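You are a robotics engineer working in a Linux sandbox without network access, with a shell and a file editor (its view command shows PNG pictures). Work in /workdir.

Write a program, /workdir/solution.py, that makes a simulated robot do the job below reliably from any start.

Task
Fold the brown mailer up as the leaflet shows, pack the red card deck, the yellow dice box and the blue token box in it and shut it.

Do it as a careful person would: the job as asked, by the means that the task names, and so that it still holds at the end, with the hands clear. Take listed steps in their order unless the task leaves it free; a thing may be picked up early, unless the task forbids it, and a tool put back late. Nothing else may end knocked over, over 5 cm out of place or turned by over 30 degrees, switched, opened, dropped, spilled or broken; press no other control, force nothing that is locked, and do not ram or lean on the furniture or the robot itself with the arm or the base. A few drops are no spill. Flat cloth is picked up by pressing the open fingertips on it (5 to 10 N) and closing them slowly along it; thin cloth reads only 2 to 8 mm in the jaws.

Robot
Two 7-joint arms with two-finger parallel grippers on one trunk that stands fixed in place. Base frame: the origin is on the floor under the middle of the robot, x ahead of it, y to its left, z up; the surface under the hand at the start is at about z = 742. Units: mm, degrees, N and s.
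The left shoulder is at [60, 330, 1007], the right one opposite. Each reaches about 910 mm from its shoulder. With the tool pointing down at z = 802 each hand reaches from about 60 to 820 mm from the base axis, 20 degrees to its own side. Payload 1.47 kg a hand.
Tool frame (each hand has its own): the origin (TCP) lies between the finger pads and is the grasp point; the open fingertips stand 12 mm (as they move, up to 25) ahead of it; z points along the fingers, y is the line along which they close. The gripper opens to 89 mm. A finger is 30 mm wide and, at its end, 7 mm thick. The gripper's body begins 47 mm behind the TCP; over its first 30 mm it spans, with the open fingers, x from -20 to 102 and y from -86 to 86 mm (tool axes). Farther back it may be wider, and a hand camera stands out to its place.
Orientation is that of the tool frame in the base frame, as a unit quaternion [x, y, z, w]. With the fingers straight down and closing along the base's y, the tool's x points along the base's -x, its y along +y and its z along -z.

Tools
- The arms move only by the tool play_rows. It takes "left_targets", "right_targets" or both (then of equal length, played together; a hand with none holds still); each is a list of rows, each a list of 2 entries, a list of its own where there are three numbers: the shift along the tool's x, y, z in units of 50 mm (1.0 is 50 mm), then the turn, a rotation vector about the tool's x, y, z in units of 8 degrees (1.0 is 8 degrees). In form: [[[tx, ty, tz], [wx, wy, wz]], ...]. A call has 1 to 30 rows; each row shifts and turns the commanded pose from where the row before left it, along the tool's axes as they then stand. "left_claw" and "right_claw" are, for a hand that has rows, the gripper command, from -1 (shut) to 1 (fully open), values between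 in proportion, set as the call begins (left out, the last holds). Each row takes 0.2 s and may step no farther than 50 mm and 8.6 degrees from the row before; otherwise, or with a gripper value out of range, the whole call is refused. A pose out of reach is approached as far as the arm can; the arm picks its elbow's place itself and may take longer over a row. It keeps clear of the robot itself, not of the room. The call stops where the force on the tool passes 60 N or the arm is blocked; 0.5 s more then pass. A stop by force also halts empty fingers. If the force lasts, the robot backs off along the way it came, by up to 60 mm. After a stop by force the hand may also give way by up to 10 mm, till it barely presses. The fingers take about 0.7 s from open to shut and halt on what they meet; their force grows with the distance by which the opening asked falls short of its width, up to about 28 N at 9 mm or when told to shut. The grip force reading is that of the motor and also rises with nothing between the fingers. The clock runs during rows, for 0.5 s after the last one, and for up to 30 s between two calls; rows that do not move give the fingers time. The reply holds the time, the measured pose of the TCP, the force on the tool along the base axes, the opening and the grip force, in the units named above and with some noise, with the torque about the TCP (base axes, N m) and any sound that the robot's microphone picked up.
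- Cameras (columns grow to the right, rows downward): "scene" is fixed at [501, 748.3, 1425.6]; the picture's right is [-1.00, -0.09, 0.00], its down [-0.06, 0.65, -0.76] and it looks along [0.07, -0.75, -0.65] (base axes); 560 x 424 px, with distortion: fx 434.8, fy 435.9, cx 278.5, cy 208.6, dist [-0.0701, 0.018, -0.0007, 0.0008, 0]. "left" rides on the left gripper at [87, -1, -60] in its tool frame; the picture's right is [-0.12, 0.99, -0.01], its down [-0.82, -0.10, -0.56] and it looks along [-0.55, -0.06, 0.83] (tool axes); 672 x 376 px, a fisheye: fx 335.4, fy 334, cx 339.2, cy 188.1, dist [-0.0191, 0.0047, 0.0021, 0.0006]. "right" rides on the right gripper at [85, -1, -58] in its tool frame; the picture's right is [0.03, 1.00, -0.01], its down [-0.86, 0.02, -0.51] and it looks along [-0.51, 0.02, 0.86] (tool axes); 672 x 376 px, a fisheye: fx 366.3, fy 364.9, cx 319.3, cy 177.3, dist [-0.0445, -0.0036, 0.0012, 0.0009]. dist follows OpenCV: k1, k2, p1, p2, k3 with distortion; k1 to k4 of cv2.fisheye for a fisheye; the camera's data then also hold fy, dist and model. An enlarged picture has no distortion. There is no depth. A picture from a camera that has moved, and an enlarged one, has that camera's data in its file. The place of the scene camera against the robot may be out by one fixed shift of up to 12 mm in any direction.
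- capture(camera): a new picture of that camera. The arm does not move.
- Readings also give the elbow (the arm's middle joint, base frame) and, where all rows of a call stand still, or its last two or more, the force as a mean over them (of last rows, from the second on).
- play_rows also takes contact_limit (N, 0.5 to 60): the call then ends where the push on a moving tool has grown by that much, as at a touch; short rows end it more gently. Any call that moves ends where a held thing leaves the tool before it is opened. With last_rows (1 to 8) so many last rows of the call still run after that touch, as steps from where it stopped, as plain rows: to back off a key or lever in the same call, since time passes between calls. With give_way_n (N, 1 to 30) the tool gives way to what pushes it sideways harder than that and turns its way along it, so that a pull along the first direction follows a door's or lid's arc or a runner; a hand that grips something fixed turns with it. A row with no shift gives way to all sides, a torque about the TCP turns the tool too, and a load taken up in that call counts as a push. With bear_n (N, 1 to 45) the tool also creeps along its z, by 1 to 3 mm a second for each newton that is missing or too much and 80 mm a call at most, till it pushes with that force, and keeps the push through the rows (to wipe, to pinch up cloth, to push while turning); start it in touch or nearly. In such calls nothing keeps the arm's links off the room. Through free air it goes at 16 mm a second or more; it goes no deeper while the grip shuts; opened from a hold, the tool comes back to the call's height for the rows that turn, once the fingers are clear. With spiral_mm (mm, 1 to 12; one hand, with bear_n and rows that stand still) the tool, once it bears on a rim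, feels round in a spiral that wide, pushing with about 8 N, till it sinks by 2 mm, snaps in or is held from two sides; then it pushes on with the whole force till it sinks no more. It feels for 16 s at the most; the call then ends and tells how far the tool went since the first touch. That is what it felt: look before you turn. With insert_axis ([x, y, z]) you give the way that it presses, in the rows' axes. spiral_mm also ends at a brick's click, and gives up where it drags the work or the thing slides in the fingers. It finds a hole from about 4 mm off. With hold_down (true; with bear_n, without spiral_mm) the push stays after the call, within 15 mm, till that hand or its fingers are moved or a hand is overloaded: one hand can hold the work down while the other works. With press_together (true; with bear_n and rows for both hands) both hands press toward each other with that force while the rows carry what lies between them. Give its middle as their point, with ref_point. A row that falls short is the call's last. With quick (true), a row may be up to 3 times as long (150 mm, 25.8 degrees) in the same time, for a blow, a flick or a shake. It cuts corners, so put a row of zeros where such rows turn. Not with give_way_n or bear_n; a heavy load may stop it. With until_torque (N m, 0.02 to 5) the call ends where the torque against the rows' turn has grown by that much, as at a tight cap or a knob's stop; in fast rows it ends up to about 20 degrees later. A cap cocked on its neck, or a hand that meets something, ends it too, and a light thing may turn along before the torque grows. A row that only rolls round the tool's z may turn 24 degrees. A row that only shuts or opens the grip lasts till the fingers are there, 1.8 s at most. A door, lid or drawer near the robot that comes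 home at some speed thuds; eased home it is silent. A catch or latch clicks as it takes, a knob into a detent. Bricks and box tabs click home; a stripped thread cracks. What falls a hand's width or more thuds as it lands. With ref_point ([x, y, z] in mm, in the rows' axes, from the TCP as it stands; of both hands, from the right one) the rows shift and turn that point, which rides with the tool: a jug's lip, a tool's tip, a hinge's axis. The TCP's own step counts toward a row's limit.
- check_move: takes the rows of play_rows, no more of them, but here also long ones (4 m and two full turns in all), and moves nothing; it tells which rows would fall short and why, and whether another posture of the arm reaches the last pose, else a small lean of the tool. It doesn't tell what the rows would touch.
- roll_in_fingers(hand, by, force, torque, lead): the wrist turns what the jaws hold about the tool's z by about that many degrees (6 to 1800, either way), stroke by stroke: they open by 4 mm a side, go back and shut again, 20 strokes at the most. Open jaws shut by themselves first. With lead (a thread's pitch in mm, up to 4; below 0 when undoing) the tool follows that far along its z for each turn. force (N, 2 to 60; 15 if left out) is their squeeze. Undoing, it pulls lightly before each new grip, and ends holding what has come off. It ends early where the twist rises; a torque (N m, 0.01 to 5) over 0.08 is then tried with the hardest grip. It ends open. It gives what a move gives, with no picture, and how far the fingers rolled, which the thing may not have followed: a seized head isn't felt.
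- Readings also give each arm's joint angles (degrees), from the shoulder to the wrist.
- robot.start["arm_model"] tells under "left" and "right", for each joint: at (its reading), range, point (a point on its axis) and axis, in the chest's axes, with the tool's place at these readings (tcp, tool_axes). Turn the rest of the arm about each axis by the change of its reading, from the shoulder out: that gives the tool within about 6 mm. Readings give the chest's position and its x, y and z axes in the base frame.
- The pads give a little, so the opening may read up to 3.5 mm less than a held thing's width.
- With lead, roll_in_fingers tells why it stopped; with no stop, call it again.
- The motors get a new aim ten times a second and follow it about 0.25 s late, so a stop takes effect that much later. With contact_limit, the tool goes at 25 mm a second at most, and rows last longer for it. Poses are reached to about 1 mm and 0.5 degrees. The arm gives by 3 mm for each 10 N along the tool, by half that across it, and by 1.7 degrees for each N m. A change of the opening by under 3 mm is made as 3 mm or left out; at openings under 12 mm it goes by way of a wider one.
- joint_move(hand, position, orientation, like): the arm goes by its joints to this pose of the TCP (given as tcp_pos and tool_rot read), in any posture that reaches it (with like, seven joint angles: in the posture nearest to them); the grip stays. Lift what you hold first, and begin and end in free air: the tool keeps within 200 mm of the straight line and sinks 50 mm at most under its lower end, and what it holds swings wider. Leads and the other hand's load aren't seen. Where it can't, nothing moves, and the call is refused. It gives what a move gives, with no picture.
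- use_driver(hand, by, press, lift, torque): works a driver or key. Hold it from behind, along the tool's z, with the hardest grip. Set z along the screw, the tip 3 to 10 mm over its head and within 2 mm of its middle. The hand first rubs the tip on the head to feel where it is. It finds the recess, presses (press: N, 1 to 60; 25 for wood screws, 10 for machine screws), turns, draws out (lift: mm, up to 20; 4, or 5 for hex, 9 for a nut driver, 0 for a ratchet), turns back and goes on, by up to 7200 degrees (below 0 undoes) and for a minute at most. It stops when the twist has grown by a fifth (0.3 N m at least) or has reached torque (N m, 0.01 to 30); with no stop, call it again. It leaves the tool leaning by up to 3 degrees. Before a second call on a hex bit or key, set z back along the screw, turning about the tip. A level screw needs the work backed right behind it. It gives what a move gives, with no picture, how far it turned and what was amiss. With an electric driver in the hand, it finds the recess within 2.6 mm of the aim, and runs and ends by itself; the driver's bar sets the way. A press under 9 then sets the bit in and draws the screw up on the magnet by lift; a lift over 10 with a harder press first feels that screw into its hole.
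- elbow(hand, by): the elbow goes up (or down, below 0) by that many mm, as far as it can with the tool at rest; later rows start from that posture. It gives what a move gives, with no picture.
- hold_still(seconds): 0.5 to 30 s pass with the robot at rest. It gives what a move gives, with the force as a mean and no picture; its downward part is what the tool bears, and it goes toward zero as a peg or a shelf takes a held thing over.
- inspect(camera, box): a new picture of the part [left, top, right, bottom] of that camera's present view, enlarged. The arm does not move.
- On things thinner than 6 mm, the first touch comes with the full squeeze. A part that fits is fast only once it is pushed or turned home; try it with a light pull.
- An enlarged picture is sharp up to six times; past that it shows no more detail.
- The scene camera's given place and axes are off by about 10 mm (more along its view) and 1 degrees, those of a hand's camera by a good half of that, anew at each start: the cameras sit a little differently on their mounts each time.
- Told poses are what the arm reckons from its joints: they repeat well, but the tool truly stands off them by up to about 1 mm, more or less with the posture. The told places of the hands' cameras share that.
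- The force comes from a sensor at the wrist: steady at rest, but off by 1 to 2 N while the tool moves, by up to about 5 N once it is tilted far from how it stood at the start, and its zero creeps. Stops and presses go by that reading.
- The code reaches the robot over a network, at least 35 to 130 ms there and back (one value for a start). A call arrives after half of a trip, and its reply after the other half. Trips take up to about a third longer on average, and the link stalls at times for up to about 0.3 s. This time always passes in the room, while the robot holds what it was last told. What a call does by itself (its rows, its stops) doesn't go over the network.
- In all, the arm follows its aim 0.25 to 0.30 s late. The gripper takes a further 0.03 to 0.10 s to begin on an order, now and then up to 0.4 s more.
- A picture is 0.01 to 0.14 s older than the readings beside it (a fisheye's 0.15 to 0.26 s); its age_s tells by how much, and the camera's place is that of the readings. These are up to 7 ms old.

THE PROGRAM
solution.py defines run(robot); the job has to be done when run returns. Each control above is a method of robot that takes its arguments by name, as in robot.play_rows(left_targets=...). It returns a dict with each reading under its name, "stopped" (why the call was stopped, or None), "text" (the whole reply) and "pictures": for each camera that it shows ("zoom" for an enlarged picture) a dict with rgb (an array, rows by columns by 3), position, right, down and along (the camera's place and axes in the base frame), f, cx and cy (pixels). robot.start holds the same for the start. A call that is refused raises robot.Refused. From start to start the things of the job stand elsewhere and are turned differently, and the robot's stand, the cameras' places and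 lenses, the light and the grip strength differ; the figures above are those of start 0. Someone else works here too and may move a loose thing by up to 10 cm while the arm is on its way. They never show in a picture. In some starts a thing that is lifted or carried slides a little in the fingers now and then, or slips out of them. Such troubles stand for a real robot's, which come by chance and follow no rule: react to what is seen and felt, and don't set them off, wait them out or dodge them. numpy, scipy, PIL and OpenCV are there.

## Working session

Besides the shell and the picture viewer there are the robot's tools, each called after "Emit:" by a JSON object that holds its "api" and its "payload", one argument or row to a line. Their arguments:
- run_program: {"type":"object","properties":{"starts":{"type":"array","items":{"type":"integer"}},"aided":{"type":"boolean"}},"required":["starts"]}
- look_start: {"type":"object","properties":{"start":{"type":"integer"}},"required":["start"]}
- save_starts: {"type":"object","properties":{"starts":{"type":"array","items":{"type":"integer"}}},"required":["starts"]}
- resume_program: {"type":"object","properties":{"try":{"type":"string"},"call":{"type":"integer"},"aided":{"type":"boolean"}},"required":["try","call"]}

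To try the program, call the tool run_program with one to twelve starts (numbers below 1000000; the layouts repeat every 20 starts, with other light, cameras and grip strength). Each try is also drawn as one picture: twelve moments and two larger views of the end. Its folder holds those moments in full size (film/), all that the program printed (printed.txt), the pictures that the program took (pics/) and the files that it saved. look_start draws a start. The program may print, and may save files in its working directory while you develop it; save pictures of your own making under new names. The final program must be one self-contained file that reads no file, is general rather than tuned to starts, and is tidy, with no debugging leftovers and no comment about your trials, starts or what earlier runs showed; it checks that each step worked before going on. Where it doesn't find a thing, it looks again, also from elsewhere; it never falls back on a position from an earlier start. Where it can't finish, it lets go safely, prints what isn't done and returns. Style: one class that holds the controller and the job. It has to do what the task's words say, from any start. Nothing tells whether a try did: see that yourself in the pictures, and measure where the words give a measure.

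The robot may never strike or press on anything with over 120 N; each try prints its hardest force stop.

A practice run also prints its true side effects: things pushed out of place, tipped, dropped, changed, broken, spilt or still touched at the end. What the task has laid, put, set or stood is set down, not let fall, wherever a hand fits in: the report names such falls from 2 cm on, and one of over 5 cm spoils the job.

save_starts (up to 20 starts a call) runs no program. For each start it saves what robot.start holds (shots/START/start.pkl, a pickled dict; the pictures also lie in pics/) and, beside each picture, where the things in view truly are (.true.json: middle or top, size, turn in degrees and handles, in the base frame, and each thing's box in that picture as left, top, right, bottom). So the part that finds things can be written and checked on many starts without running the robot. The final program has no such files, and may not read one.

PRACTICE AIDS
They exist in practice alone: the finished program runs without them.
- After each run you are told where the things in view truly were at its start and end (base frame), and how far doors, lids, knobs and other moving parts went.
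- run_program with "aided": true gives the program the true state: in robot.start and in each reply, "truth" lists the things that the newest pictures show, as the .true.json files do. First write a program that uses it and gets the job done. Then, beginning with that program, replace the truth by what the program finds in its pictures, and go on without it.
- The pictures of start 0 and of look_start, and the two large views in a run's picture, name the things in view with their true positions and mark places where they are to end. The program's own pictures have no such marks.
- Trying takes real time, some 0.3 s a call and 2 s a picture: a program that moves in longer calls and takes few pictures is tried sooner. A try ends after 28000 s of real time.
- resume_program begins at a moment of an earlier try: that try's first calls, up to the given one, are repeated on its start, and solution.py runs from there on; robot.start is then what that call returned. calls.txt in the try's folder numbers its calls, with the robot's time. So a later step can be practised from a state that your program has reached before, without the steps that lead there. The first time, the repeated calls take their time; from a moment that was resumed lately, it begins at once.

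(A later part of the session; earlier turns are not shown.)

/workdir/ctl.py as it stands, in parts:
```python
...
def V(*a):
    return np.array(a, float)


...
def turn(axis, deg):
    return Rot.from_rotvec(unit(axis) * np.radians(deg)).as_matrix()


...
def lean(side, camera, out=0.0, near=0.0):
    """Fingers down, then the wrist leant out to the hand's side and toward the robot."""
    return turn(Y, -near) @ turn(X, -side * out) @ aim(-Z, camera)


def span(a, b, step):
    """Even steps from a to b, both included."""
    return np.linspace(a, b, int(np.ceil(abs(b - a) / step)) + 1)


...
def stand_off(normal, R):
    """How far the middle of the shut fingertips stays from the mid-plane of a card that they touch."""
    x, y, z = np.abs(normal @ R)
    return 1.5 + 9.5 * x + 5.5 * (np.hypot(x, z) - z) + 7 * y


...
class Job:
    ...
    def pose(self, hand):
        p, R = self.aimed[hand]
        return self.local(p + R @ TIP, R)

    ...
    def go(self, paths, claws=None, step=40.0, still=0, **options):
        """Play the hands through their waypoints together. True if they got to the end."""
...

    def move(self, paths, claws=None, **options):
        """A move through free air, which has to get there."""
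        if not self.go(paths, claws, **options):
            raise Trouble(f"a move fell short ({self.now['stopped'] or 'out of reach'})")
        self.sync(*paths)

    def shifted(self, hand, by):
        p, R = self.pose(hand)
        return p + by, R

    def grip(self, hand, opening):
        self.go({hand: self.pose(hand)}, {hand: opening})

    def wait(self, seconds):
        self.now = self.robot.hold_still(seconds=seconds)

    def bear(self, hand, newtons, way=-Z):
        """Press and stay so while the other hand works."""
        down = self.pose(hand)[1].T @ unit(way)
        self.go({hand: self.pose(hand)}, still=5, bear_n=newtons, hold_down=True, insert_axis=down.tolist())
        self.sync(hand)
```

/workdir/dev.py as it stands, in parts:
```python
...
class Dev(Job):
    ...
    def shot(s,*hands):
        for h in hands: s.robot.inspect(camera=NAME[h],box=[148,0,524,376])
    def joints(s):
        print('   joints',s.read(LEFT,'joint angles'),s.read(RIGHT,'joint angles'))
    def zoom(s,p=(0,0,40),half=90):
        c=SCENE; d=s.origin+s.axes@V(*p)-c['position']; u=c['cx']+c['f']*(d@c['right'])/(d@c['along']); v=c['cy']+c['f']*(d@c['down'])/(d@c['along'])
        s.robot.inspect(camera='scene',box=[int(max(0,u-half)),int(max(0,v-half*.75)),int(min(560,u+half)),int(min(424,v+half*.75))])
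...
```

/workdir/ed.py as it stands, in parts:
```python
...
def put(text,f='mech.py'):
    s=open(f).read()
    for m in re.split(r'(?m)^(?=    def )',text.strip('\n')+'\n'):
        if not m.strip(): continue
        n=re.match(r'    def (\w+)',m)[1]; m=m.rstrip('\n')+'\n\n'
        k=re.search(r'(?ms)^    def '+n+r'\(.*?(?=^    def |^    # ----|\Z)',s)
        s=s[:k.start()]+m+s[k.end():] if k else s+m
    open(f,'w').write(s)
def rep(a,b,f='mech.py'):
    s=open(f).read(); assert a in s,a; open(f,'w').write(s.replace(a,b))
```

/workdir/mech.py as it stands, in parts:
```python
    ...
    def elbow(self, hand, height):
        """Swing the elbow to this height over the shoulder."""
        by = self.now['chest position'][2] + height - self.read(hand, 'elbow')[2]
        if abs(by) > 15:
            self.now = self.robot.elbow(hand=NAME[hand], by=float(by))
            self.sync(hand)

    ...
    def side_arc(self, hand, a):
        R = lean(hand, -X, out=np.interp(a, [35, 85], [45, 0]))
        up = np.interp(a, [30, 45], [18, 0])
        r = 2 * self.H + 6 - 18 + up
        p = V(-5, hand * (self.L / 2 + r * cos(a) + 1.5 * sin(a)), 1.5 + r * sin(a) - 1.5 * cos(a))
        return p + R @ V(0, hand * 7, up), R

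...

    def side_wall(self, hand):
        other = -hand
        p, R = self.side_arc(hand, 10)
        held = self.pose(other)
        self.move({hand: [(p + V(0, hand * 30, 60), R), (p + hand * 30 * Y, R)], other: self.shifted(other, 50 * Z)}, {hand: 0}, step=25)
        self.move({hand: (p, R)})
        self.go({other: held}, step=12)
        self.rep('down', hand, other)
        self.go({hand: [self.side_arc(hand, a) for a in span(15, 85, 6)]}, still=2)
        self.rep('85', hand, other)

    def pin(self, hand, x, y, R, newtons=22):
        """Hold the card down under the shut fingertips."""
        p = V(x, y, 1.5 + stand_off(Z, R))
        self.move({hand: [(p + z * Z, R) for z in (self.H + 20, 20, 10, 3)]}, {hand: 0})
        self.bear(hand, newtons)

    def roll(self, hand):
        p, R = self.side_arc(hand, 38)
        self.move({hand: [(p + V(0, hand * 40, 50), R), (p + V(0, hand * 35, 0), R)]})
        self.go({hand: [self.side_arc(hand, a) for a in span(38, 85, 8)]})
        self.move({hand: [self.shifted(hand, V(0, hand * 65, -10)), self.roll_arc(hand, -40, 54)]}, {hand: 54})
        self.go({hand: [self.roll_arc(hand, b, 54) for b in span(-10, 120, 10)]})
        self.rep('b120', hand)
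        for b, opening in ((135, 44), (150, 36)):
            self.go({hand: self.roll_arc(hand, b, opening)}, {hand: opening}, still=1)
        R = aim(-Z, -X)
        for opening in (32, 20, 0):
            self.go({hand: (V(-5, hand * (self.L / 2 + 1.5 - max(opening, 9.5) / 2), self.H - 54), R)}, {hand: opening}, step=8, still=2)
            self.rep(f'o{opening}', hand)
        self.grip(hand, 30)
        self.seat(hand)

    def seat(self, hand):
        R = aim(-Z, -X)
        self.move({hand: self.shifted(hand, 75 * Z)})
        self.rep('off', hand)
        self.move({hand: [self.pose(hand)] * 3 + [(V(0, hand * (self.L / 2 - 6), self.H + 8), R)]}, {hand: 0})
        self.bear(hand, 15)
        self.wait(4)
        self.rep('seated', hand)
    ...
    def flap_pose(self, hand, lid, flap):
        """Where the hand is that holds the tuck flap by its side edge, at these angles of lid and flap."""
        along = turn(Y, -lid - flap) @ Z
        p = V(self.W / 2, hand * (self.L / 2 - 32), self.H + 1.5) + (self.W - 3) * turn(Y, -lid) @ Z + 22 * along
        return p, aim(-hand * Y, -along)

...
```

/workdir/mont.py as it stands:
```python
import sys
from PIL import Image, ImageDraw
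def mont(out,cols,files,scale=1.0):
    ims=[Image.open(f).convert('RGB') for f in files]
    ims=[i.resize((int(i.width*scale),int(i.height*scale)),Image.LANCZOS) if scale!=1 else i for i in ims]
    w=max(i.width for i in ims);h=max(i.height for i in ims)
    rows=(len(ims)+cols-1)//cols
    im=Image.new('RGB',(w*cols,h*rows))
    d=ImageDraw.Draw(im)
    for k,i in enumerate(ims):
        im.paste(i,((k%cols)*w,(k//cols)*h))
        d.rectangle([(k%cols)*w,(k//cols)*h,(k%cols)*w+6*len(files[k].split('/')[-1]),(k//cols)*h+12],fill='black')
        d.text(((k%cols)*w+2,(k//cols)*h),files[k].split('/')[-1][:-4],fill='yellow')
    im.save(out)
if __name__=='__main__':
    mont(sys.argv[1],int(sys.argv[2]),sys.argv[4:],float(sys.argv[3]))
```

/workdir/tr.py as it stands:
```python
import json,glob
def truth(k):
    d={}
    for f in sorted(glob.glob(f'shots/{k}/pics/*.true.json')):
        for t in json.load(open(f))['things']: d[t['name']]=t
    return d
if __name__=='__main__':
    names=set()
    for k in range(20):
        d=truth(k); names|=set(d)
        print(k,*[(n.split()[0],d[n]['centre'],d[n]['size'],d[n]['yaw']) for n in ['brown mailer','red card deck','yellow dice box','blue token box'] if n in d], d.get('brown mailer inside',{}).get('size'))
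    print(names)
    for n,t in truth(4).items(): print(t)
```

```bash
cd /workdir && cat dev.py build.py ed.py mock.py; cat runs/033_start13/printed.txt | head -80
```

```text
np.set_printoptions(precision=1,suppress=True,linewidth=200)
class Spy:
    def __init__(s,robot):
        s.robot=robot; s.Refused=robot.Refused; s.truth={}; s.fresh={}; s.n=0; s.start=robot.start; s.note(s.start)
        if 'left_tcp_pos' not in s.start: s.start=s.hold_still(seconds=0.5)
    def note(s,r):
        s.fresh={t['name'].replace('brown mailer ',''):t for t in r.get('truth',[])}; s.truth.update(s.fresh)
    def __getattr__(s,name):
        def f(**kw):
            r=getattr(s.robot,name)(**kw); s.n+=1; s.note(r)
            if name in('play_rows','joint_move','hold_still'):
                extra=[l[:260] for l in r['text'].split('\n') if not l.startswith(('left_','right_','time','chest','left joints','right joints','stops so'))]
                if extra: print('   #',s.n,extra)
            return r
        return f
class Dev(Job):
    def setup(s):
        s.__dict__.update(DIMS); s.angle={}
        s.true_frame()
    def true_frame(s):
        m=s.robot.truth.get('brown mailer')
        if 'brown mailer' not in s.robot.fresh:
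            s.robot.capture(camera='scene'); m=s.robot.truth['brown mailer']
        s.axes=turn(Z,m['yaw']+90); s.origin=V(*m['centre'][:2],s.table)
    def look(s,*a,**k):
        s.true_frame()
    def ang(s):
        sh=lambda n:''.join(w[0] for w in n.split()).upper(); F=s.robot.fresh; m=F.get('brown mailer')
        return ' '.join(f"{sh(n)}={t['now']:.0f}" for n,t in sorted(F.items()) if 'now' in t and abs(t['now'])>0.5)+(f" M={s.axes.T@(V(*m['centre'])-s.origin)} {m['yaw']+90} t{m['tilt']}" if m else '')
    def rep(s,tag,*hands):
        print(f"[{s.robot.n} {s.now['time']:.0f}s]",tag,*[f"{NAME[h][0]}:{s.tip(h)} f{s.force(h)} o{s.read(h,'opening'):.0f}" for h in hands],s.ang())
    def shot(s,*hands):
        for h in hands: s.robot.inspect(camera=NAME[h],box=[148,0,524,376])
    def joints(s):
        print('   joints',s.read(LEFT,'joint angles'),s.read(RIGHT,'joint angles'))
    def zoom(s,p=(0,0,40),half=90):
        c=SCENE; d=s.origin+s.axes@V(*p)-c['position']; u=c['cx']+c['f']*(d@c['right'])/(d@c['along']); v=c['cy']+c['f']*(d@c['down'])/(d@c['along'])
        s.robot.inspect(camera='scene',box=[int(max(0,u-half)),int(max(0,v-half*.75)),int(min(560,u+half)),int(min(424,v+half*.75))])
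def run(robot):
    s=self=Dev(Spy(robot))
    try:
        for st in STEPS:
            print('==',st,'after call',s.robot.n); exec(st if st.startswith(('s.','print')) else 's.'+st+('' if '(' in st else '()'),globals(),{'s':s})
    except Trouble as e:
        print('TROUBLE',e); s.rep('at',LEFT,RIGHT); s.joints(); s.zoom()
def item(s,name):
    t=s.robot.truth[name]
    return s.axes.T@(V(*t['centre'])-s.origin), s.axes.T@turn(Z,t['yaw'])@X, t['size']
import sys,pickle,numpy as np
from tr import truth
k=int(sys.argv[1]); d=truth(k); m=d['brown mailer']; L,W=m['size'][:2]
a=np.radians(m['yaw']+90); c=np.array(m['centre'][:2]); eu=np.array([-np.sin(a),np.cos(a)])
H=np.mean([abs((np.array(d[n]['pivot'][:2])-c)@eu)-L/2 for n in d if n.endswith('wall top')])
EDGE={13:(369,4.3),1:(430,2.9),5:(388,3)}
sc=pickle.load(open(f'shots/{k}/start.pkl','rb'))['pictures']['scene']
head=f"DIMS={dict(L=L,W=W,H=round(float(H),1),table=m['foot_top_z'][0],edge=EDGE.get(k))}\nSCENE={ {n:np.array(sc[n]).tolist() for n in ('position','right','down','along','f','cx','cy')} }\nSTEPS={sys.argv[2:]}\n"
open('solution.py','w').write(head+open('ctl.py').read()+open('mech.py').read()+open('dev.py').read()); print(head.split('\n')[0])
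compile(open('solution.py').read(),'solution.py','exec')
"""ed.sub(file, name, text): replace method(s) by name; text may hold several methods"""
import re
def put(text,f='mech.py'):
    s=open(f).read()
    for m in re.split(r'(?m)^(?=    def )',text.strip('\n')+'\n'):
        if not m.strip(): continue
        n=re.match(r'    def (\w+)',m)[1]; m=m.rstrip('\n')+'\n\n'
        k=re.search(r'(?ms)^    def '+n+r'\(.*?(?=^    def |^    # ----|\Z)',s)
        s=s[:k.start()]+m+s[k.end():] if k else s+m
    open(f,'w').write(s)
def rep(a,b,f='mech.py'):
    s=open(f).read(); assert a in s,a; open(f,'w').write(s.replace(a,b))
"""Kinematic mock: python3 mock.py  -> margins per step over a grid of work places"""
import numpy as np,pickle,sys
from scipy.spatial.transform import Rotation as Rot
from scipy.spatial import cKDTree
from kin import Arm
np.set_printoptions(precision=0,suppress=True,linewidth=200)
ST=pickle.load(open('/workdir/shots/13/start.pkl','rb'))
ARM={h:Arm(ST['arm_model'][h]) for h in('left','right')}
def seg(a,b,r0,r1=None,d=12):
    a=np.array(a,float);b=np.array(b,float);n=int(np.linalg.norm(b-a)/d)+2; t=np.linspace(0,1,n)[:,None]
    return np.hstack([a+(b-a)*t,r0+((r0 if r1 is None else r1)-r0)*t])
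def gripper(g):
    sb=55-np.sqrt(55**2-(g/2-9)**2); t=25-sb; S=[]
    for s in(1,-1):
        for x in(-11,0,11):
            S+=[seg((x,s*(g/2+3.5),t-3.5),(x,s*(g/2+6),t-38),3.5,5,5)]
        for x in(-7,7):
            S+=[seg((x,s*(g/2+10),t-42),(x,s*(g/2+34),t-61),8),seg((x,s*(g/2+34),t-61),(x,s*42,-85),10,12),seg((x,s*(g/2+10),t-45),(x,s*20,-75),8)]
    S+=[seg((0,-25,-67),(0,25,-67),20),seg((0,-15,-110),(0,15,-110),36),seg((0,0,-135),(0,0,-265),42),seg((87,0,-62),(87,0,-62),17),seg((87,0,-62),(35,0,-110),9)]
    return np.vstack(S)
def spheres(h,q,g):
    p,R,P,A=ARM[h].fk(q); G=gripper(g); G=np.hstack([G[:,:3]@R.T+p,G[:,3:]])
    k=P[4]+A[4]*240*np.sign((P[3]-P[4])@A[4])
    return G,np.vstack([seg(P[3],k,55,45,30),seg(k,P[4],42,45,30),seg(P[4],P[4]+(P[6]-P[4])-R[:,2]*((P[6]-P[4])@R[:,2]),50,45,30)]),P
def gap(A,B): return (np.linalg.norm(A[:,None,:3]-B[None,:,:3],axis=2)-A[:,None,3]-B[None,:,3]).min()
def swivel(h,P):
    u=P[4]-P[1];u/=np.linalg.norm(u); up=np.array([0,0,1.])-u*u[2];up/=np.linalg.norm(up); e=P[3]-P[1]
    return np.degrees(np.arctan2(e@np.cross(up,u)*(1 if h=='left' else -1),e@up))
class Refused(Exception): pass
class Mock:
    Refused=Refused
    def __init__(s,table=740):
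        s.q={h:ARM[h].q0.copy() for h in ARM}; s.g={h:89. for h in ARM}; s.t=0; s.n=0; s.log=[]; s.table=table; s.start=s.reply()
        s.cmd={h:ARM[h].fk(s.q[h])[:2] for h in ARM}
    def reply(s):
        r=dict(stopped=None,text='',time=s.t)
        for h in ARM:
            p,R=ARM[h].fk(s.q[h])[:2] if not hasattr(s,'cmd') else s.cmd[h]
            r.update({h+'_tcp_pos':p,h+'_tool_rot':Rot.from_matrix(R).as_quat(),h+'_contact_force':[0,0,0],h+'_opening':s.g[h],h+'_joint angles':s.q[h],h+'_grip_force':0,h+'_elbow':ARM[h].fk(s.q[h])[2][3],'chest position':[0,0,1007]})
        return r
    def check(s,err):
        S={h:spheres(h,s.q[h],s.g[h]) for h in ARM}; d=dict(arms=gap(np.vstack(S['left'][:2]),np.vstack(S['right'][:2])))
        for h in err:
            q=s.q[h]; a=np.vstack(S[h][:2]); c=h[0].upper(); m=np.minimum(q-ARM[h].lim[:,0],ARM[h].lim[:,1]-q)
            bar=(np.hypot(np.maximum(a[:,0]-162,0),np.maximum(np.abs(a[:,2]-725)-15,0))-a[:,3]).min()
            P=S[h][2]; own=gap(np.vstack([S[h][0],S[h][1][-5:]]),np.vstack([seg(P[0]-[0,0,260],P[0],60,60,40),seg(P[0],P[2],55,50,40)]))
            d.update({c+'err':-err[h]*300,c+'lim':m.min()+m.argmin()*1e-3,c+'J2':abs(q[1]),c+'J4':q[3],c+'J6':min(abs(q[5]),180-q[5]),c+'body':min(bar,own),c+'tab':(a[a[:,3]>9.5,2]-a[a[:,3]>9.5,3]).min()-s.table})
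            d[c+'q']=q.copy(); d[c+'sw']=swivel(h,P); d[c+'S']=a
        s.log.append(d)
    def play_rows(s,**k):
        s.n+=1; hs=[h for h in ARM if h+'_targets' in k]
        for h in hs:
            if h+'_claw' in k: s.g[h]=(k[h+'_claw']+1)*44.5
        for i in range(len(k[hs[0]+'_targets'])):
            err={}
            for h in hs:
                t,w=map(np.array,k[h+'_targets'][i]); p,R=s.cmd[h]
                assert np.linalg.norm(t)<=1.0001 and np.linalg.norm(w)*8<=(24 if np.abs(w[:2]).max()<1e-6 else 8.6),(t,w)
                s.cmd[h]=(p+R@t*50,R@Rot.from_rotvec(w*8,degrees=True).as_matrix()); s.q[h],err[h]=ARM[h].ik(s.q[h],*s.cmd[h])
            s.t+=.2; s.check(err)
        s.t+=.6; return s.reply()
    def joint_move(s,hand,position,orientation,like):
        R=Rot.from_quat(orientation).as_matrix(); s.cmd[hand]=(np.array(position,float),R)
        s.q[hand],e=ARM[hand].ik(np.array(like,float),*s.cmd[hand],n=60); s.t+=4; s.check({hand:e}); return s.reply()
    def elbow(s,hand,by):
        a=ARM[hand]; z0=a.fk(s.q[hand])[2][3][2]
        for i in range(200):
            p,R,P,A=a.fk(s.q[hand]); d=z0+by-P[3][2]
            if abs(d)<3: break
            n=np.linalg.svd(np.vstack([np.cross(A,p-P).T/300,A.T]))[2][-1]; dz=a.fk(s.q[hand]+n)[2][3][2]-P[3][2]
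            s.q[hand],e=a.ik(s.q[hand]+n*np.sign(dz*d)*1.5,*s.cmd[hand])
        s.t+=2; return s.reply()
    def hold_still(s,seconds): s.t+=seconds; return s.reply()
def summary(log):
    o=[]
    if not log: return ''
    o.append(f"arms {min(d['arms'] for d in log):4.0f}")
    for c in 'LR':
        l=[d for d in log if c+'q' in d]
        if not l: continue
        w=min(l,key=lambda d:d[c+'lim']); j=np.minimum(w[c+'q']-ARM['left'].lim[:,0],ARM['left'].lim[:,1]-w[c+'q']).argmin()+1
        o.append(f"|{c} "+' '.join(f"{k}{min(d[c+k] for d in l):4.0f}" for k in('err','J2','J4','J6','body','tab','lim'))+f"(J{j}) sw{min(d[c+'sw'] for d in l):3.0f}..{max(d[c+'sw'] for d in l):3.0f}")
    return ' '.join(o)
def make(x,y,a,L=200,W=115,H=70,table=740):
    g={}; exec(open('ctl.py').read()+open('mech.py').read(),g)
    class M(g['Job']):
        def setup(s): s.L,s.W,s.H,s.table=L,W,H,table; s.origin=np.array([x,y,table*1.]); s.axes=g['turn'](g['Z'],a); s.angle={}; s.mock=True
        def look(s,*a,**k): pass
        def rep(s,*a): pass
        def zoom(s,*a,**k): pass
        def joints(s): pass
        def shot(s,*a): pass
    return M(Mock(table)),g
if __name__=='__main__':
    places=eval(sys.argv[1]) if sys.argv[1]!='-' else [(425,0,0),(440,60,15),(440,-60,-15),(480,0,0),(545,0,14),(545,0,-14)]
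    out={}
    for pl in places:
        s,g=make(*pl)
        for i,st in enumerate(sys.argv[2:]):
            s.robot.log=[]; t=s.robot.t; exec(st if st.startswith('s.') else 's.'+st+('' if '(' in st else '()'),g,{'s':s}); out.setdefault((i,st),[]).append(f"{str(pl):16s}{s.robot.t-t:3.0f}s "+summary(s.robot.log))
    for k,v in out.items():
        if k[1]!='ready' and not k[1].startswith('s.'): print(k[1]); print('\n'.join(v))
== look after call 0
== seat(1) after call 0
   # 1 ['heard: click, click']
[1 250s] off l:[ -3.3 105.   85.1] f[0.1 0.4 0.4] o30 FW=90 LBE=90 LFE=90 LIW=99 LLW=1 LOW=90 LWT=80 L=1 RBE=87 RFE=89 M=[0. 0. 1.] 0.0 t0
[4 258s] seated l:[ 0.2 99.6 68.9] f[-2.8  2.1 14.4] o0 FW=90 LBE=90 LFE=90 LIW=90 LLW=1 LOW=90 LWT=90 L=1 RBE=87 RFE=89 M=[0. 0. 1.] -1.0 t0
[5 259s] free l:[-19.8 102.4 120.7] f[-0.5  0.2  0.5] o0 FW=90 LBE=90 LFE=90 LIW=90 LLW=1 LOW=90 LWT=90 L=1 RBE=87 RFE=89 M=[0. 0. 1.] 0.0 t0
== retire(1) after call 5
== let_go(-1) after call 6
== retire(-1) after call 8
== look after call 9
== hold_front(1) after call 9
[11 271s] pinched l:[-57.4  53.1  45.5] f[-0.1  0.4  0.4] o3 BW=88 FW=90 LBE=90 LFE=90 LIW=90 LLW=1 LOW=90 LWT=90 L=1 RBE=87 RFE=89 M=[-1.  1.  1.] 0.0 t0
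== side_wall(-1) after call 11
   # 14 ['stopped in row 2 (right hand): the force on the tool passed its limit at 64 N (the readings are from after the stop); the commanded pose is now the measured one']
[14 278s] down r:[  -8.5 -240.2    2.8] f[0.8 1.7 1.2] o0 l:[-57.3  52.9  92.7] f[ 0.4  0.7 -0.2] o3 BW=88 FW=90 LBE=90 LFE=90 LIW=90 LLW=1 LOW=90 LWT=90 M=[-1.  1. 48.] 0.0 t0
[15 281s] 85 r:[  -7.8 -124.6  106.1] f[ 0.6 -1.9  3. ] o0 l:[-57.5  53.6  91.8] f[-0.4  2.4 -3.2] o3 FW=88 LFE=90 LIW=90 LOW=90 LWT=90 RBE=87 RFE=89 RIW=14 ROW=60 RWT=92 M=[-1.  2. 44.] 0.0 t3
== s.go({-1: [s.side_arc(-1,a) for s,a in zip([s]*9,span(85,38,8))]}) after call 15
== nudge(-1) after call 16
[18 288s] nudge r:[  50.3 -127.9  153.6] f[ 3.8 -0.2 -0.5] o0 FW=91 LBE=90 LFE=90 LIW=90 LOW=90 LWT=90 RBE=87 RIW=6 RLW=13 ROW=22 RWT=46 M=[-4. -2. 50.] -2.0 t2
[20 292s] nudged r:[  92.6 -206.   154.4] f[ 0.8  0.6 -0.2] o0 BW=91 FW=91 LBE=90 LFE=90 LIW=90 LLW=1 LOW=90 LWT=90 L=2 RIW=6 RLW=1 M=[-1.  1. 48.] 0.0 t0
== roll(-1) after call 20
[24 300s] b120 r:[ -4.9 -98.   56.3] f[-1.  -3.5  8.8] o57 FW=86 LFE=90 LIW=90 LOW=90 LWT=90 RBE=88 RFE=102 RIW=12 RLW=14 ROW=74 RWT=93 M=[ 0. 18. 33.] 0.0 t16
[27 305s] o32 r:[ -2.9 -91.   20.5] f[ 1.5 -7.2 18. ] o44 FW=90 LBE=90 LFE=90 LIW=90 LOW=90 LWT=90 RBE=89 RFE=89 RIW=57 ROW=86 RWT=77 M=[ 3. 24. 37.] 1.0 t19
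[28 306s] o20 r:[ -4.  -92.9  20.6] f[ 1.2  3.  14.5] o44 FW=90 LBE=90 LFE=90 LIW=90 LOW=90 LWT=90 RBE=89 RFE=89 RIW=56 ROW=86 RWT=78 M=[ 2. 22. 37.] 1.0 t19
[29 307s] o0 r:[ -6.  -95.6  21.1] f[-0.   7.2 13.9] o44 FW=90 LBE=90 LFE=90 LIW=90 LOW=90 LWT=90 RBE=89 RFE=89 RIW=53 ROW=86 RWT=78 M=[ 0. 20. 36.] 1.0 t19
   # 30 ['stopped in row 1 (right hand): the held thing left the tool; the commanded pose is now the measured one']
[32 312s] off r:[  -5.  -105.1   85.6] f[ 0.4 -0.1  0.3] o31 FW=90 LFE=90 LIW=90 LOW=90 LWT=90 RBE=87 RFE=89 RIW=31 RLW=14 ROW=52 RWT=61 M=[ 0. 21. 36.] 0.0 t19
[35 320s] seated r:[   0.8 -101.5   65.4] f[-1.9 -3.4 14.2] o0 FW=90 LFE=90 LIW=90 LOW=90 LWT=90 RBE=84 RFE=89 RIW=39 RLW=14 ROW=46 RWT=79 M=[ 0. 22. 36.] 0.0 t19
[36 321s] free r:[ -20.3 -102.2  118.2] f[ 0.   0.1 -0.1] o0 FW=90 LBE=90 LFE=90 LIW=90 LOW=90 LWT=90 L=-5 RFE=89 RIW=29 RLW=14 RWT=58 M=[ 0. 21. 36.] 0.0 t19
== retire(-1) after call 36
== let_go(1) after call 37
== retire(1) after call 39
== s.robot.capture(camera='scene') after call 40
== look after call 41
== pack(-1,item(s,'red card deck'),3) after call 41
[43 335s] grasp r:[  80.5 -301.2    1.1] f[ 0.1 -0.1  1.4] o60 LFE=90 LIW=90 LLW=1 LOW=90 LWT=90 RBE=85 RFE=89 RIW=29 RLW=14 ROW=49 RWT=58 M=[0. 0. 1.] -3.0 t0
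   # 45 ["stopped in row 4 (right hand): the force on the tool changed by as much as was asked; the commanded pose now lies on the row's line, as far along as the tool got"]
[45 341s] set r:[ 3.4 -0.3  4.3] f[0.3 0.2 0.2] o60 BW=88 FW=90 LBE=90 LFE=90 LIW=90 LOW=90 LWT=90 L=-5 RBE=86 RFE=89 ROW=51 M=[-0.2  3.   1. ] -3.0 t0
== pack(-1,item(s,'blue token box'),20) after call 48
[50 352s] grasp r:[ 235.3 -210.9    3.4] f[-0.2  0.3  1.9] o47 LBE=90 LFE=90 LIW=90 LLW=1 LOW=90 LWT=90 RBE=86 RIW=29 RLW=14 ROW=51 RWT=57 M=[-0.2  3.   1. ] -3.0 t0
   # 53 ["stopped in row 3 (right hand): the force on the tool changed by as much as was asked; the commanded pose now lies on the row's line, as far along as the tool got"]
[53 362s] set r:[ 3.8  0.2 22.9] f[0.1 0.1 0.2] o47 BW=88 FW=90 LBE=90 LFE=90 LIW=90 LOW=90 LWT=90 L=-5 RBE=87 RFE=89 RIW=29 M=[-0.2  3.   1. ] -3.0 t0
== pack(1,item(s,'yellow dice box'),37) after call 56
[58 374s] grasp l:[ 46.7 445.2   3.8] f[-0.3  0.1  0.4] o38 LBE=90 LLW=1 LOW=90 L=-5 RBE=87 RFE=89 RIW=29 RLW=14 ROW=50 RWT=56 TF=1 M=[-0.2  3.   1. ] -3.0 t0
[60 380s] set l:[ 2.8  0.3 40.5] f[-0.3  0.5  3.2] o38 BW=88 FW=90 LBE=90 LFE=90 LIW=90 LOW=90 LWT=90 L=-5 RBE=87 RFE=89 RIW=29 M=[-0.2  3.   1. ] -3.0 t0
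== zoom(half=50) after call 63
== rep('packed') after call 64
[64 387s] packed LBE=90 LFE=90 LIW=90 LLW=1 LOW=90 LWT=90 RFE=89 RIW=29 RLW=14 ROW=50 RWT=56 M=[-0.2  3.   1. ] -3.0 t0
```

```bash
cd /workdir && ls runs/033_start13 runs/033_start13/film runs/033_start13/pics | head -60; sed -n 112,122p runs/033_start13/calls.txt | cut -c1-300
```

```text
runs/033_start13:
calls.txt
film
film.png
pics
printed.txt
solution.py

runs/033_start13/film:
00_211s.png
01_224s.png
02_237s.png
03_250s.png
04_263s.png
05_277s.png
06_310s.png
07_327s.png
08_329s.png
09_347s.png
10_368s.png
11_387s.png

runs/033_start13/pics:
185_scene.json
185_scene.png
210_zoom.json
210_zoom.png
112 267.5 s play_rows
113 269.9 s play_rows
114 271.1 s play_rows
115 275.8 s play_rows
116 276.6 s play_rows
117 277.5 s play_rows
118 281.1 s play_rows
119 283.1 s play_rows
120 285.4 s play_rows
121 288.3 s play_rows
122 290.5 s play_rows
```

```bash
cd /workdir && python3 mont.py v/a.png 2 1 runs/033_start13/film/04_263s.png runs/033_start13/film/05_277s.png runs/033_start13/film/06_310s.png runs/033_start13/film/11_387s.png
```

```text
(no output)
```

View /workdir/v/a.png

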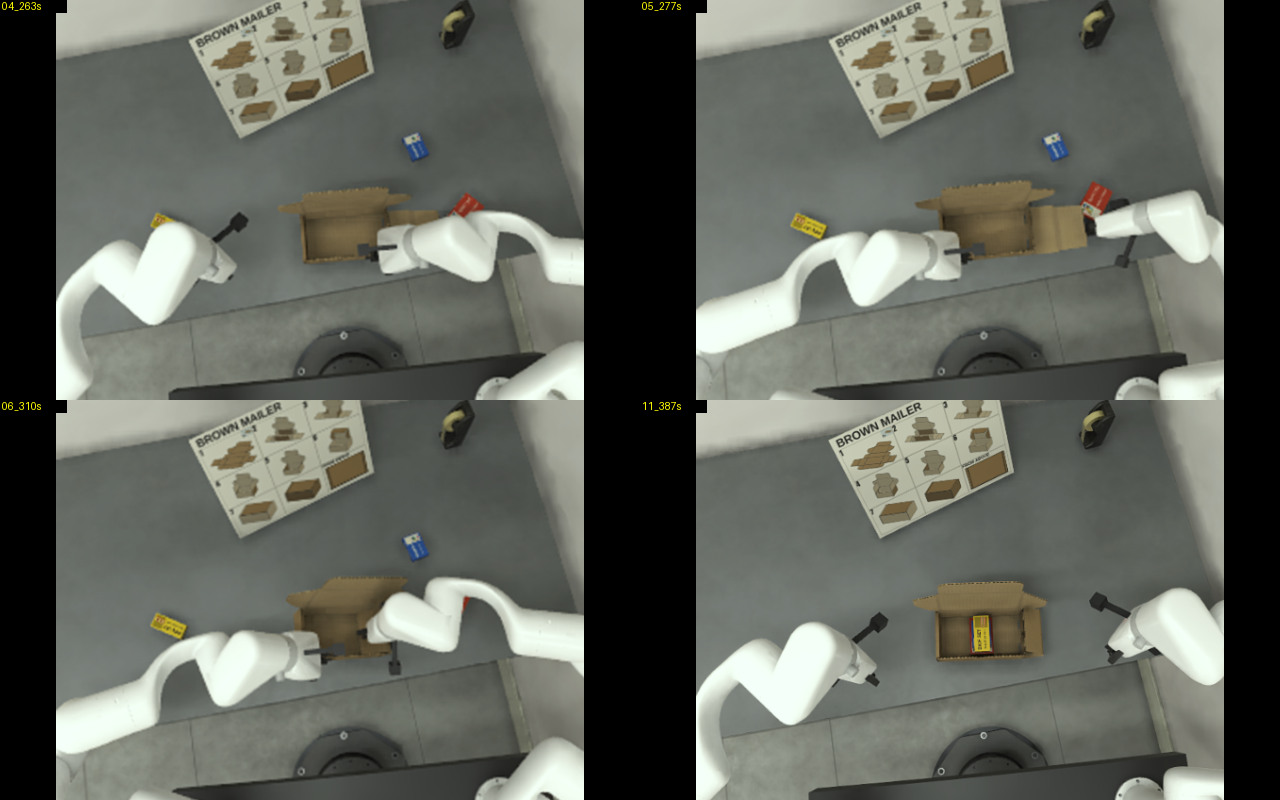

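```bash
cd /workdir
python3 - <<'E'
from ed import *
rep('''    def move(self, paths, claws=None, **options):
        """A move through free air, which has to get there."""
        if not self.go(paths, claws, **options):''','''    def move(self, paths, claws=None, **options):
        """A move through free air, which has to get there."""
        if not self.go(paths, claws, still=1, **options):''','ctl.py')
put('''
    def side_wall(self, hand):
        other = -hand
        p, R = self.side_arc(hand, 14)
        held = self.pose(other)
        self.move({hand: [(p + V(0, hand * 30, 60), R), (p + hand * 30 * Y, R)], other: self.shifted(other, 55 * Z)}, {hand: 0}, step=25)
        self.move({hand: (p, R)})
        self.move({other: held}, step=12)
        self.rep('down', hand, other)
        self.go({hand: [self.side_arc(hand, a) for a in span(18, 85, 6)]}, still=2)
        self.rep('85', hand, other)
        self.go({hand: [self.side_arc(hand, a) for a in span(85, 38, 8)]})

    def tuck(self, hand):
        p, R = self.flap_pose(hand, 0, 0)
        out = p + hand * 60 * Y
        self.elbow(hand, 220)
        self.move({hand: [(out + hand * 40 * Y, turn(Y, -a) @ R) for a in (180, 90, 0)] + [(out, R), (p, R)]}, {hand: 70})
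        self.rep('at flap', hand); self.joints()
        self.go({hand: (p, R)}, {hand: 0}, still=3)
        self.rep('pinched', hand)
        for path in ([(5, 20), (10, 40), (15, 60), (20, 80)], [(30, 95), (40, 107)], [(50, 107), (55, 107)], [(62, 106)], [(68, 103)]):
            self.go({hand: [self.flap_pose(hand, *angles) for angles in path]}, still=2)
            self.rep(f'{path[-1]}', hand, -hand)
        self.shot(hand); self.zoom(half=50)

    def shut_arc(self, hand, a):
        R = lean(hand, -X, out=25)
        along, normal = turn(Y, -a) @ Z, turn(Y, -a) @ X
        return V(self.W / 2, hand * 20, self.H + 1.5) + (self.W - 28) * along + stand_off(normal, R) * normal, R

    def shut(self, hand):
        other = -hand
        p, R = self.shut_arc(hand, 68)
        self.move({hand: self.shifted(hand, V(0, hand * 25, 15))})
        self.rep('loose', hand, other)
        self.move({hand: [self.shifted(hand, 60 * Z), (p + 40 * Z, R), (p + 8 * Z, R), (p, R)]})
        self.rep('on lid', hand, other)
        self.grip(other, 13)
        self.rep('open', hand, other)
        self.move({other: self.shifted(other, other * 70 * Y)})
        self.rep('out', hand, other)
        self.go({hand: [self.shut_arc(hand, a) for a in span(70, 86, 3)]})
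        self.rep('86', hand)
        self.bear(hand, 12)
        self.wait(6)
        self.rep('pressed', hand)
        self.move({hand: self.shifted(hand, 80 * Z)}, step=15)
        self.wait(3)
        self.rep('free', hand); self.zoom(half=50)
''')
E
python3 build.py 13 look "side_wall(-1)" "nudge(-1)" "roll(-1)" "retire(-1)" "let_go(1)" "retire(1)" "s.robot.capture(camera='scene')" look "pack(-1,item(s,'red card deck'),3)" "pack(-1,item(s,'blue token box'),20)" "pack(1,item(s,'yellow dice box'),37)" look "hold_front(1)" "wing(-1)" "retire(-1)" "let_go(1)" "retire(1)" look "hold_front(-1)" "wing(1)" "let_go(-1)" "retire(-1)" look "steady(-1)" "tuck(1)" "shut(-1)"
```

```text
DIMS={'L': 216.0, 'W': 115.0, 'H': 66.9, 'table': 734.0, 'edge': (369, 4.3)}
```

Emit:
{"api": "resume_program", "payload": {
  "try": "033_start13",
  "call": 114,
  "aided": true
}}

```text
start 13: the program ran to its end; ended at 504 s after 106 calls; force stops 3, the hardest at 87 N; side effects: order lid is still touched; order flap is still touched; picture: runs/034_start13/film.png
truly, at the start (base frame, mm): brown mailer middle [457.0, 5.0, 735.0], turned -78.0 degrees; red card deck middle [532.0, -316.0, 742.0], turned 134.0 degrees; brown mailer inside top [461.0, 6.0, 737.0], turned -78.0 degrees; yellow dice box middle [571.0, 452.0, 742.0], turned 62.0 degrees; blue token box middle [725.0, -213.0, 742.0], turned 17.0 degrees; brown mailer left inner wall middle [412.0, 214.0, 735.0], turned to 0.0 degrees (shut 90.0, open 0.0); brown mailer left wall top middle [420.0, 179.0, 735.0], turned to 0.0 degrees (shut 90.0, open 0.0); brown mailer left outer wall middle [427.0, 143.0, 735.0], turned to -0.0 degrees (shut 90.0, open 0.0); brown mailer left back ear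 middle [517.0, 151.0, 735.0], turned to 0.0 degrees (shut 90.0, open 0.0); brown mailer left front ear middle [342.0, 113.0, 735.0], turned to -0.0 degrees (shut 90.0, open 0.0); brown mailer right front ear middle [397.0, -141.0, 735.0], turned to -0.0 degrees (shut 90.0, open 0.0); brown mailer right inner wall middle [502.0, -205.0, 735.0], turned to 0.0 degrees (shut 90.0, open 0.0); brown mailer right wall top middle [494.0, -170.0, 735.0], turned to 0.0 degrees (shut 90.0, open 0.0); brown mailer left lid wing middle [608.0, 161.0, 735.0], turned to 0.0 degrees (shut 90.0, open 0.0); brown mailer right outer wall middle [487.0, -134.0, 735.0], turned to -0.0 degrees (shut 90.0, open 0.0); brown mailer back wall middle [546.0, 24.0, 735.0], turned to -0.0 degrees (shut 90.0, open 0.0)
truly, at the end (base frame, mm): brown mailer middle [639.0, 87.0, 821.0], turned -87.0 degrees; red card deck middle [530.0, 7.0, 742.0], turned -8.0 degrees; brown mailer tuck flap middle [442.0, 81.0, 797.0], turned to 44.8 degrees (shut 90.0, open 0.0); brown mailer right lid wing middle [522.0, -16.0, 807.0], turned to 85.0 degrees (shut 90.0, open 0.0); brown mailer lid middle [509.0, 78.0, 842.0], turned to 4.0 degrees (shut 90.0, open 0.0); brown mailer left wall top middle [570.0, 190.0, 819.0], turned to 89.4 degrees (shut 90.0, open 0.0); brown mailer right back ear middle [607.0, -22.0, 831.0], turned to 87.6 degrees (shut 90.0, open 0.0); brown mailer left inner wall middle [602.0, 187.0, 826.0], turned to 90.0 degrees (shut 90.0, open 0.0); brown mailer left outer wall middle [602.0, 194.0, 827.0], turned to 89.6 degrees (shut 90.0, open 0.0); brown mailer right inner wall middle [582.0, -30.0, 792.0], turned to 75.6 degrees (shut 90.0, open 0.0); brown mailer back wall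 middle [594.0, 79.0, 868.0], turned to 91.1 degrees (shut 90.0, open 0.0); brown mailer left front ear middle [611.0, 195.0, 796.0], turned to 89.5 degrees (shut 90.0, open 0.0); brown mailer right wall top middle [593.0, -62.0, 790.0], turned to 43.1 degrees (shut 90.0, open 0.0); brown mailer right outer wall middle [620.0, -41.0, 799.0], turned to 51.1 degrees (shut 90.0, open 0.0); brown mailer right front ear middle [621.0, -13.0, 769.0], turned to 88.8 degrees (shut 90.0, open 0.0); brown mailer front wall middle [621.0, 95.0, 758.0], turned to 89.2 degrees (shut 90.0, open 0.0)
truly, parts that move: brown mailer left inner wall turns from 90 (shut) to 0 (open) degrees: 0 at the start, 0 to 99.4 on the way, 90 at the end; brown mailer left wall top turns from 90 (shut) to 0 (open) degrees: 0 at the start, 0 to 89.5 on the way, 89.4 at the end; brown mailer left outer wall turns from 90 (shut) to 0 (open) degrees: -0 at the start, -0 to 90.4 on the way, 89.6 at the end; brown mailer left back ear turns from 90 (shut) to 0 (open) degrees: 0 at the start, 0 to 90 on the way, 89.5 at the end; brown mailer left front ear turns from 90 (shut) to 0 (open) degrees: -0 at the start, -0 to 90 on the way, 89.5 at the end; brown mailer right front ear turns from 90 (shut) to 0 (open) degrees: -0 at the start, -0 to 140 on the way, 88.8 at the end; brown mailer right inner wall turns from 90 (shut) to 0 (open) degrees: 0 at the start, 0 to 103.9 on the way, 75.6 at the end; brown mailer right wall top turns from 90 (shut) to 0 (open) degrees: 0 at the start, -0.2 to 99.7 on the way, 43.1 at the end
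.6  73.6 175.2] f[-2.   0.  10.9] o4 r:[  -7.7 -100.5   77.6] f[-2.   1.   3.6] o0 LIW=90 LLW=100 LWT=90 L=18 RBE=114 RFE=118 RIW=103 RLW=105 ROW=56 RWT=15 TF=86 M=[ 4.  -1.1  7. ] 0.0 t6
   # 92 ['stopped in row 4 (left hand): the force on the tool passed its limit at 87 N (the readings are from after the stop); the commanded pose is now the measured one']
[92 479s] (55, 107) l:[-19.7  72.2 177.1] f[-2.   1.7 10.3] o4 r:[  -7.7 -102.    85.1] f[0.  1.3 5.4] o0 LIW=90 LLW=101 LWT=90 L=19 RBE=126 RFE=130 RIW=101 RLW=109 ROW=57 RWT=18 TF=86 M=[16.9 -4.3 15. ] -2.0 t14
   # 93 ['stopped in row 4 (left hand): the force on the tool passed its limit at 80 N (the readings are from after the stop); the commanded pose is now the measured one']
[93 480s] (62, 106) l:[-29.9  70.4 175.7] f[-1.4  0.   8. ] o3 r:[  -5.6 -104.8   93.1] f[0.  0.  6.8] o0 LIW=90 LLW=101 LWT=90 L=19 RBE=137 RFE=140 RIW=95 RLW=113 ROW=57 RWT=24 TF=86 M=[ 35.8 -10.6  25. ] -4.0 t25
[94 482s] (68, 103) l:[-49.5  77.4  86.2] f[-0.9 -0.6  0.7] o3 r:[  -6.4 -103.7   88.7] f[0.9 1.5 0. ] o0 LIW=90 LLW=99 LWT=90 L=10 RBE=87 RFE=89 RIW=79 RLW=93 ROW=54 RWT=39 TF=66 M=[132.   -1.3  77. ] 0.0 t95
== shut(-1) after call 96
[97 484s] loose r:[  -6.8 -128.8  103.3] f[0.7 1.1 0.1] o0 l:[-49.2  77.6  86.3] f[-1.  -0.4  0.6] o3 LIW=90 LLW=99 LWT=90 L=10 RBE=87 RFE=89 RIW=79 RLW=92 ROW=54 RWT=39 TF=66 M=[132.   -1.3  77. ] 0.0 t95
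[98 486s] on lid r:[-19.8 -19.4 110.2] f[-0.4  0.3  2.9] o0 l:[-49.   77.3  85.8] f[ 0.1 -0.5  0.3] o3 BW=91 LBE=90 LIW=90 LLW=99 LOW=90 LWT=90 L=10 RBE=88 RIW=78 RLW=91 TF=65 M=[131.   -0.3  77. ] 0.0 t94
[99 487s] open r:[-19.5 -19.9 108.7] f[0.2 0.5 0.8] o0 l:[-49.1  77.3  85.9] f[-0.6 -0.2 -0.4] o14 BW=91 LBE=90 LIW=90 LLW=99 LOW=90 LWT=89 L=7 RBE=88 RIW=77 RLW=91 TF=55 M=[135.   -1.4  59. ] 0.0 t90
[100 488s] out r:[-19.6 -20.4 109.2] f[0.5 1.8 1.8] o0 l:[-49.3 146.9  85.6] f[-0.8 -1.3 -0.9] o14 BW=91 LLW=98 LWT=89 L=6 RBE=88 RFE=89 RIW=77 RLW=91 ROW=54 RWT=41 TF=56 M=[130.   58.7  59. ] -3.0 t90
[101 490s] 86 r:[-29.  -20.7  78.8] f[ 0.1 -0.6  2.3] o0 BW=91 LLW=98 LWT=89 L=6 RBE=88 RFE=89 RIW=76 RLW=86 ROW=51 RWT=43 TF=46 M=[129.9  50.7 114. ] -3.0 t115
[103 498s] pressed r:[-27.8 -20.8  74.4] f[-0.  -0.3 11.1] o0 BW=91 LLW=98 LWT=89 L=2 RBE=88 RFE=89 RIW=76 RLW=85 ROW=51 RWT=43 TF=44 M=[133.9  52.7 116. ] -2.0 t117
[105 504s] free r:[-28.2 -20.5 147.1] f[ 0.5  0.7 -0.3] o0 BW=91 LBE=90 LIW=90 LLW=98 LOW=90 LWT=89 L=4 RBE=88 RIW=76 RLW=85 TF=45 M=[144.4  76.5  87. ] 3.0 t104
```

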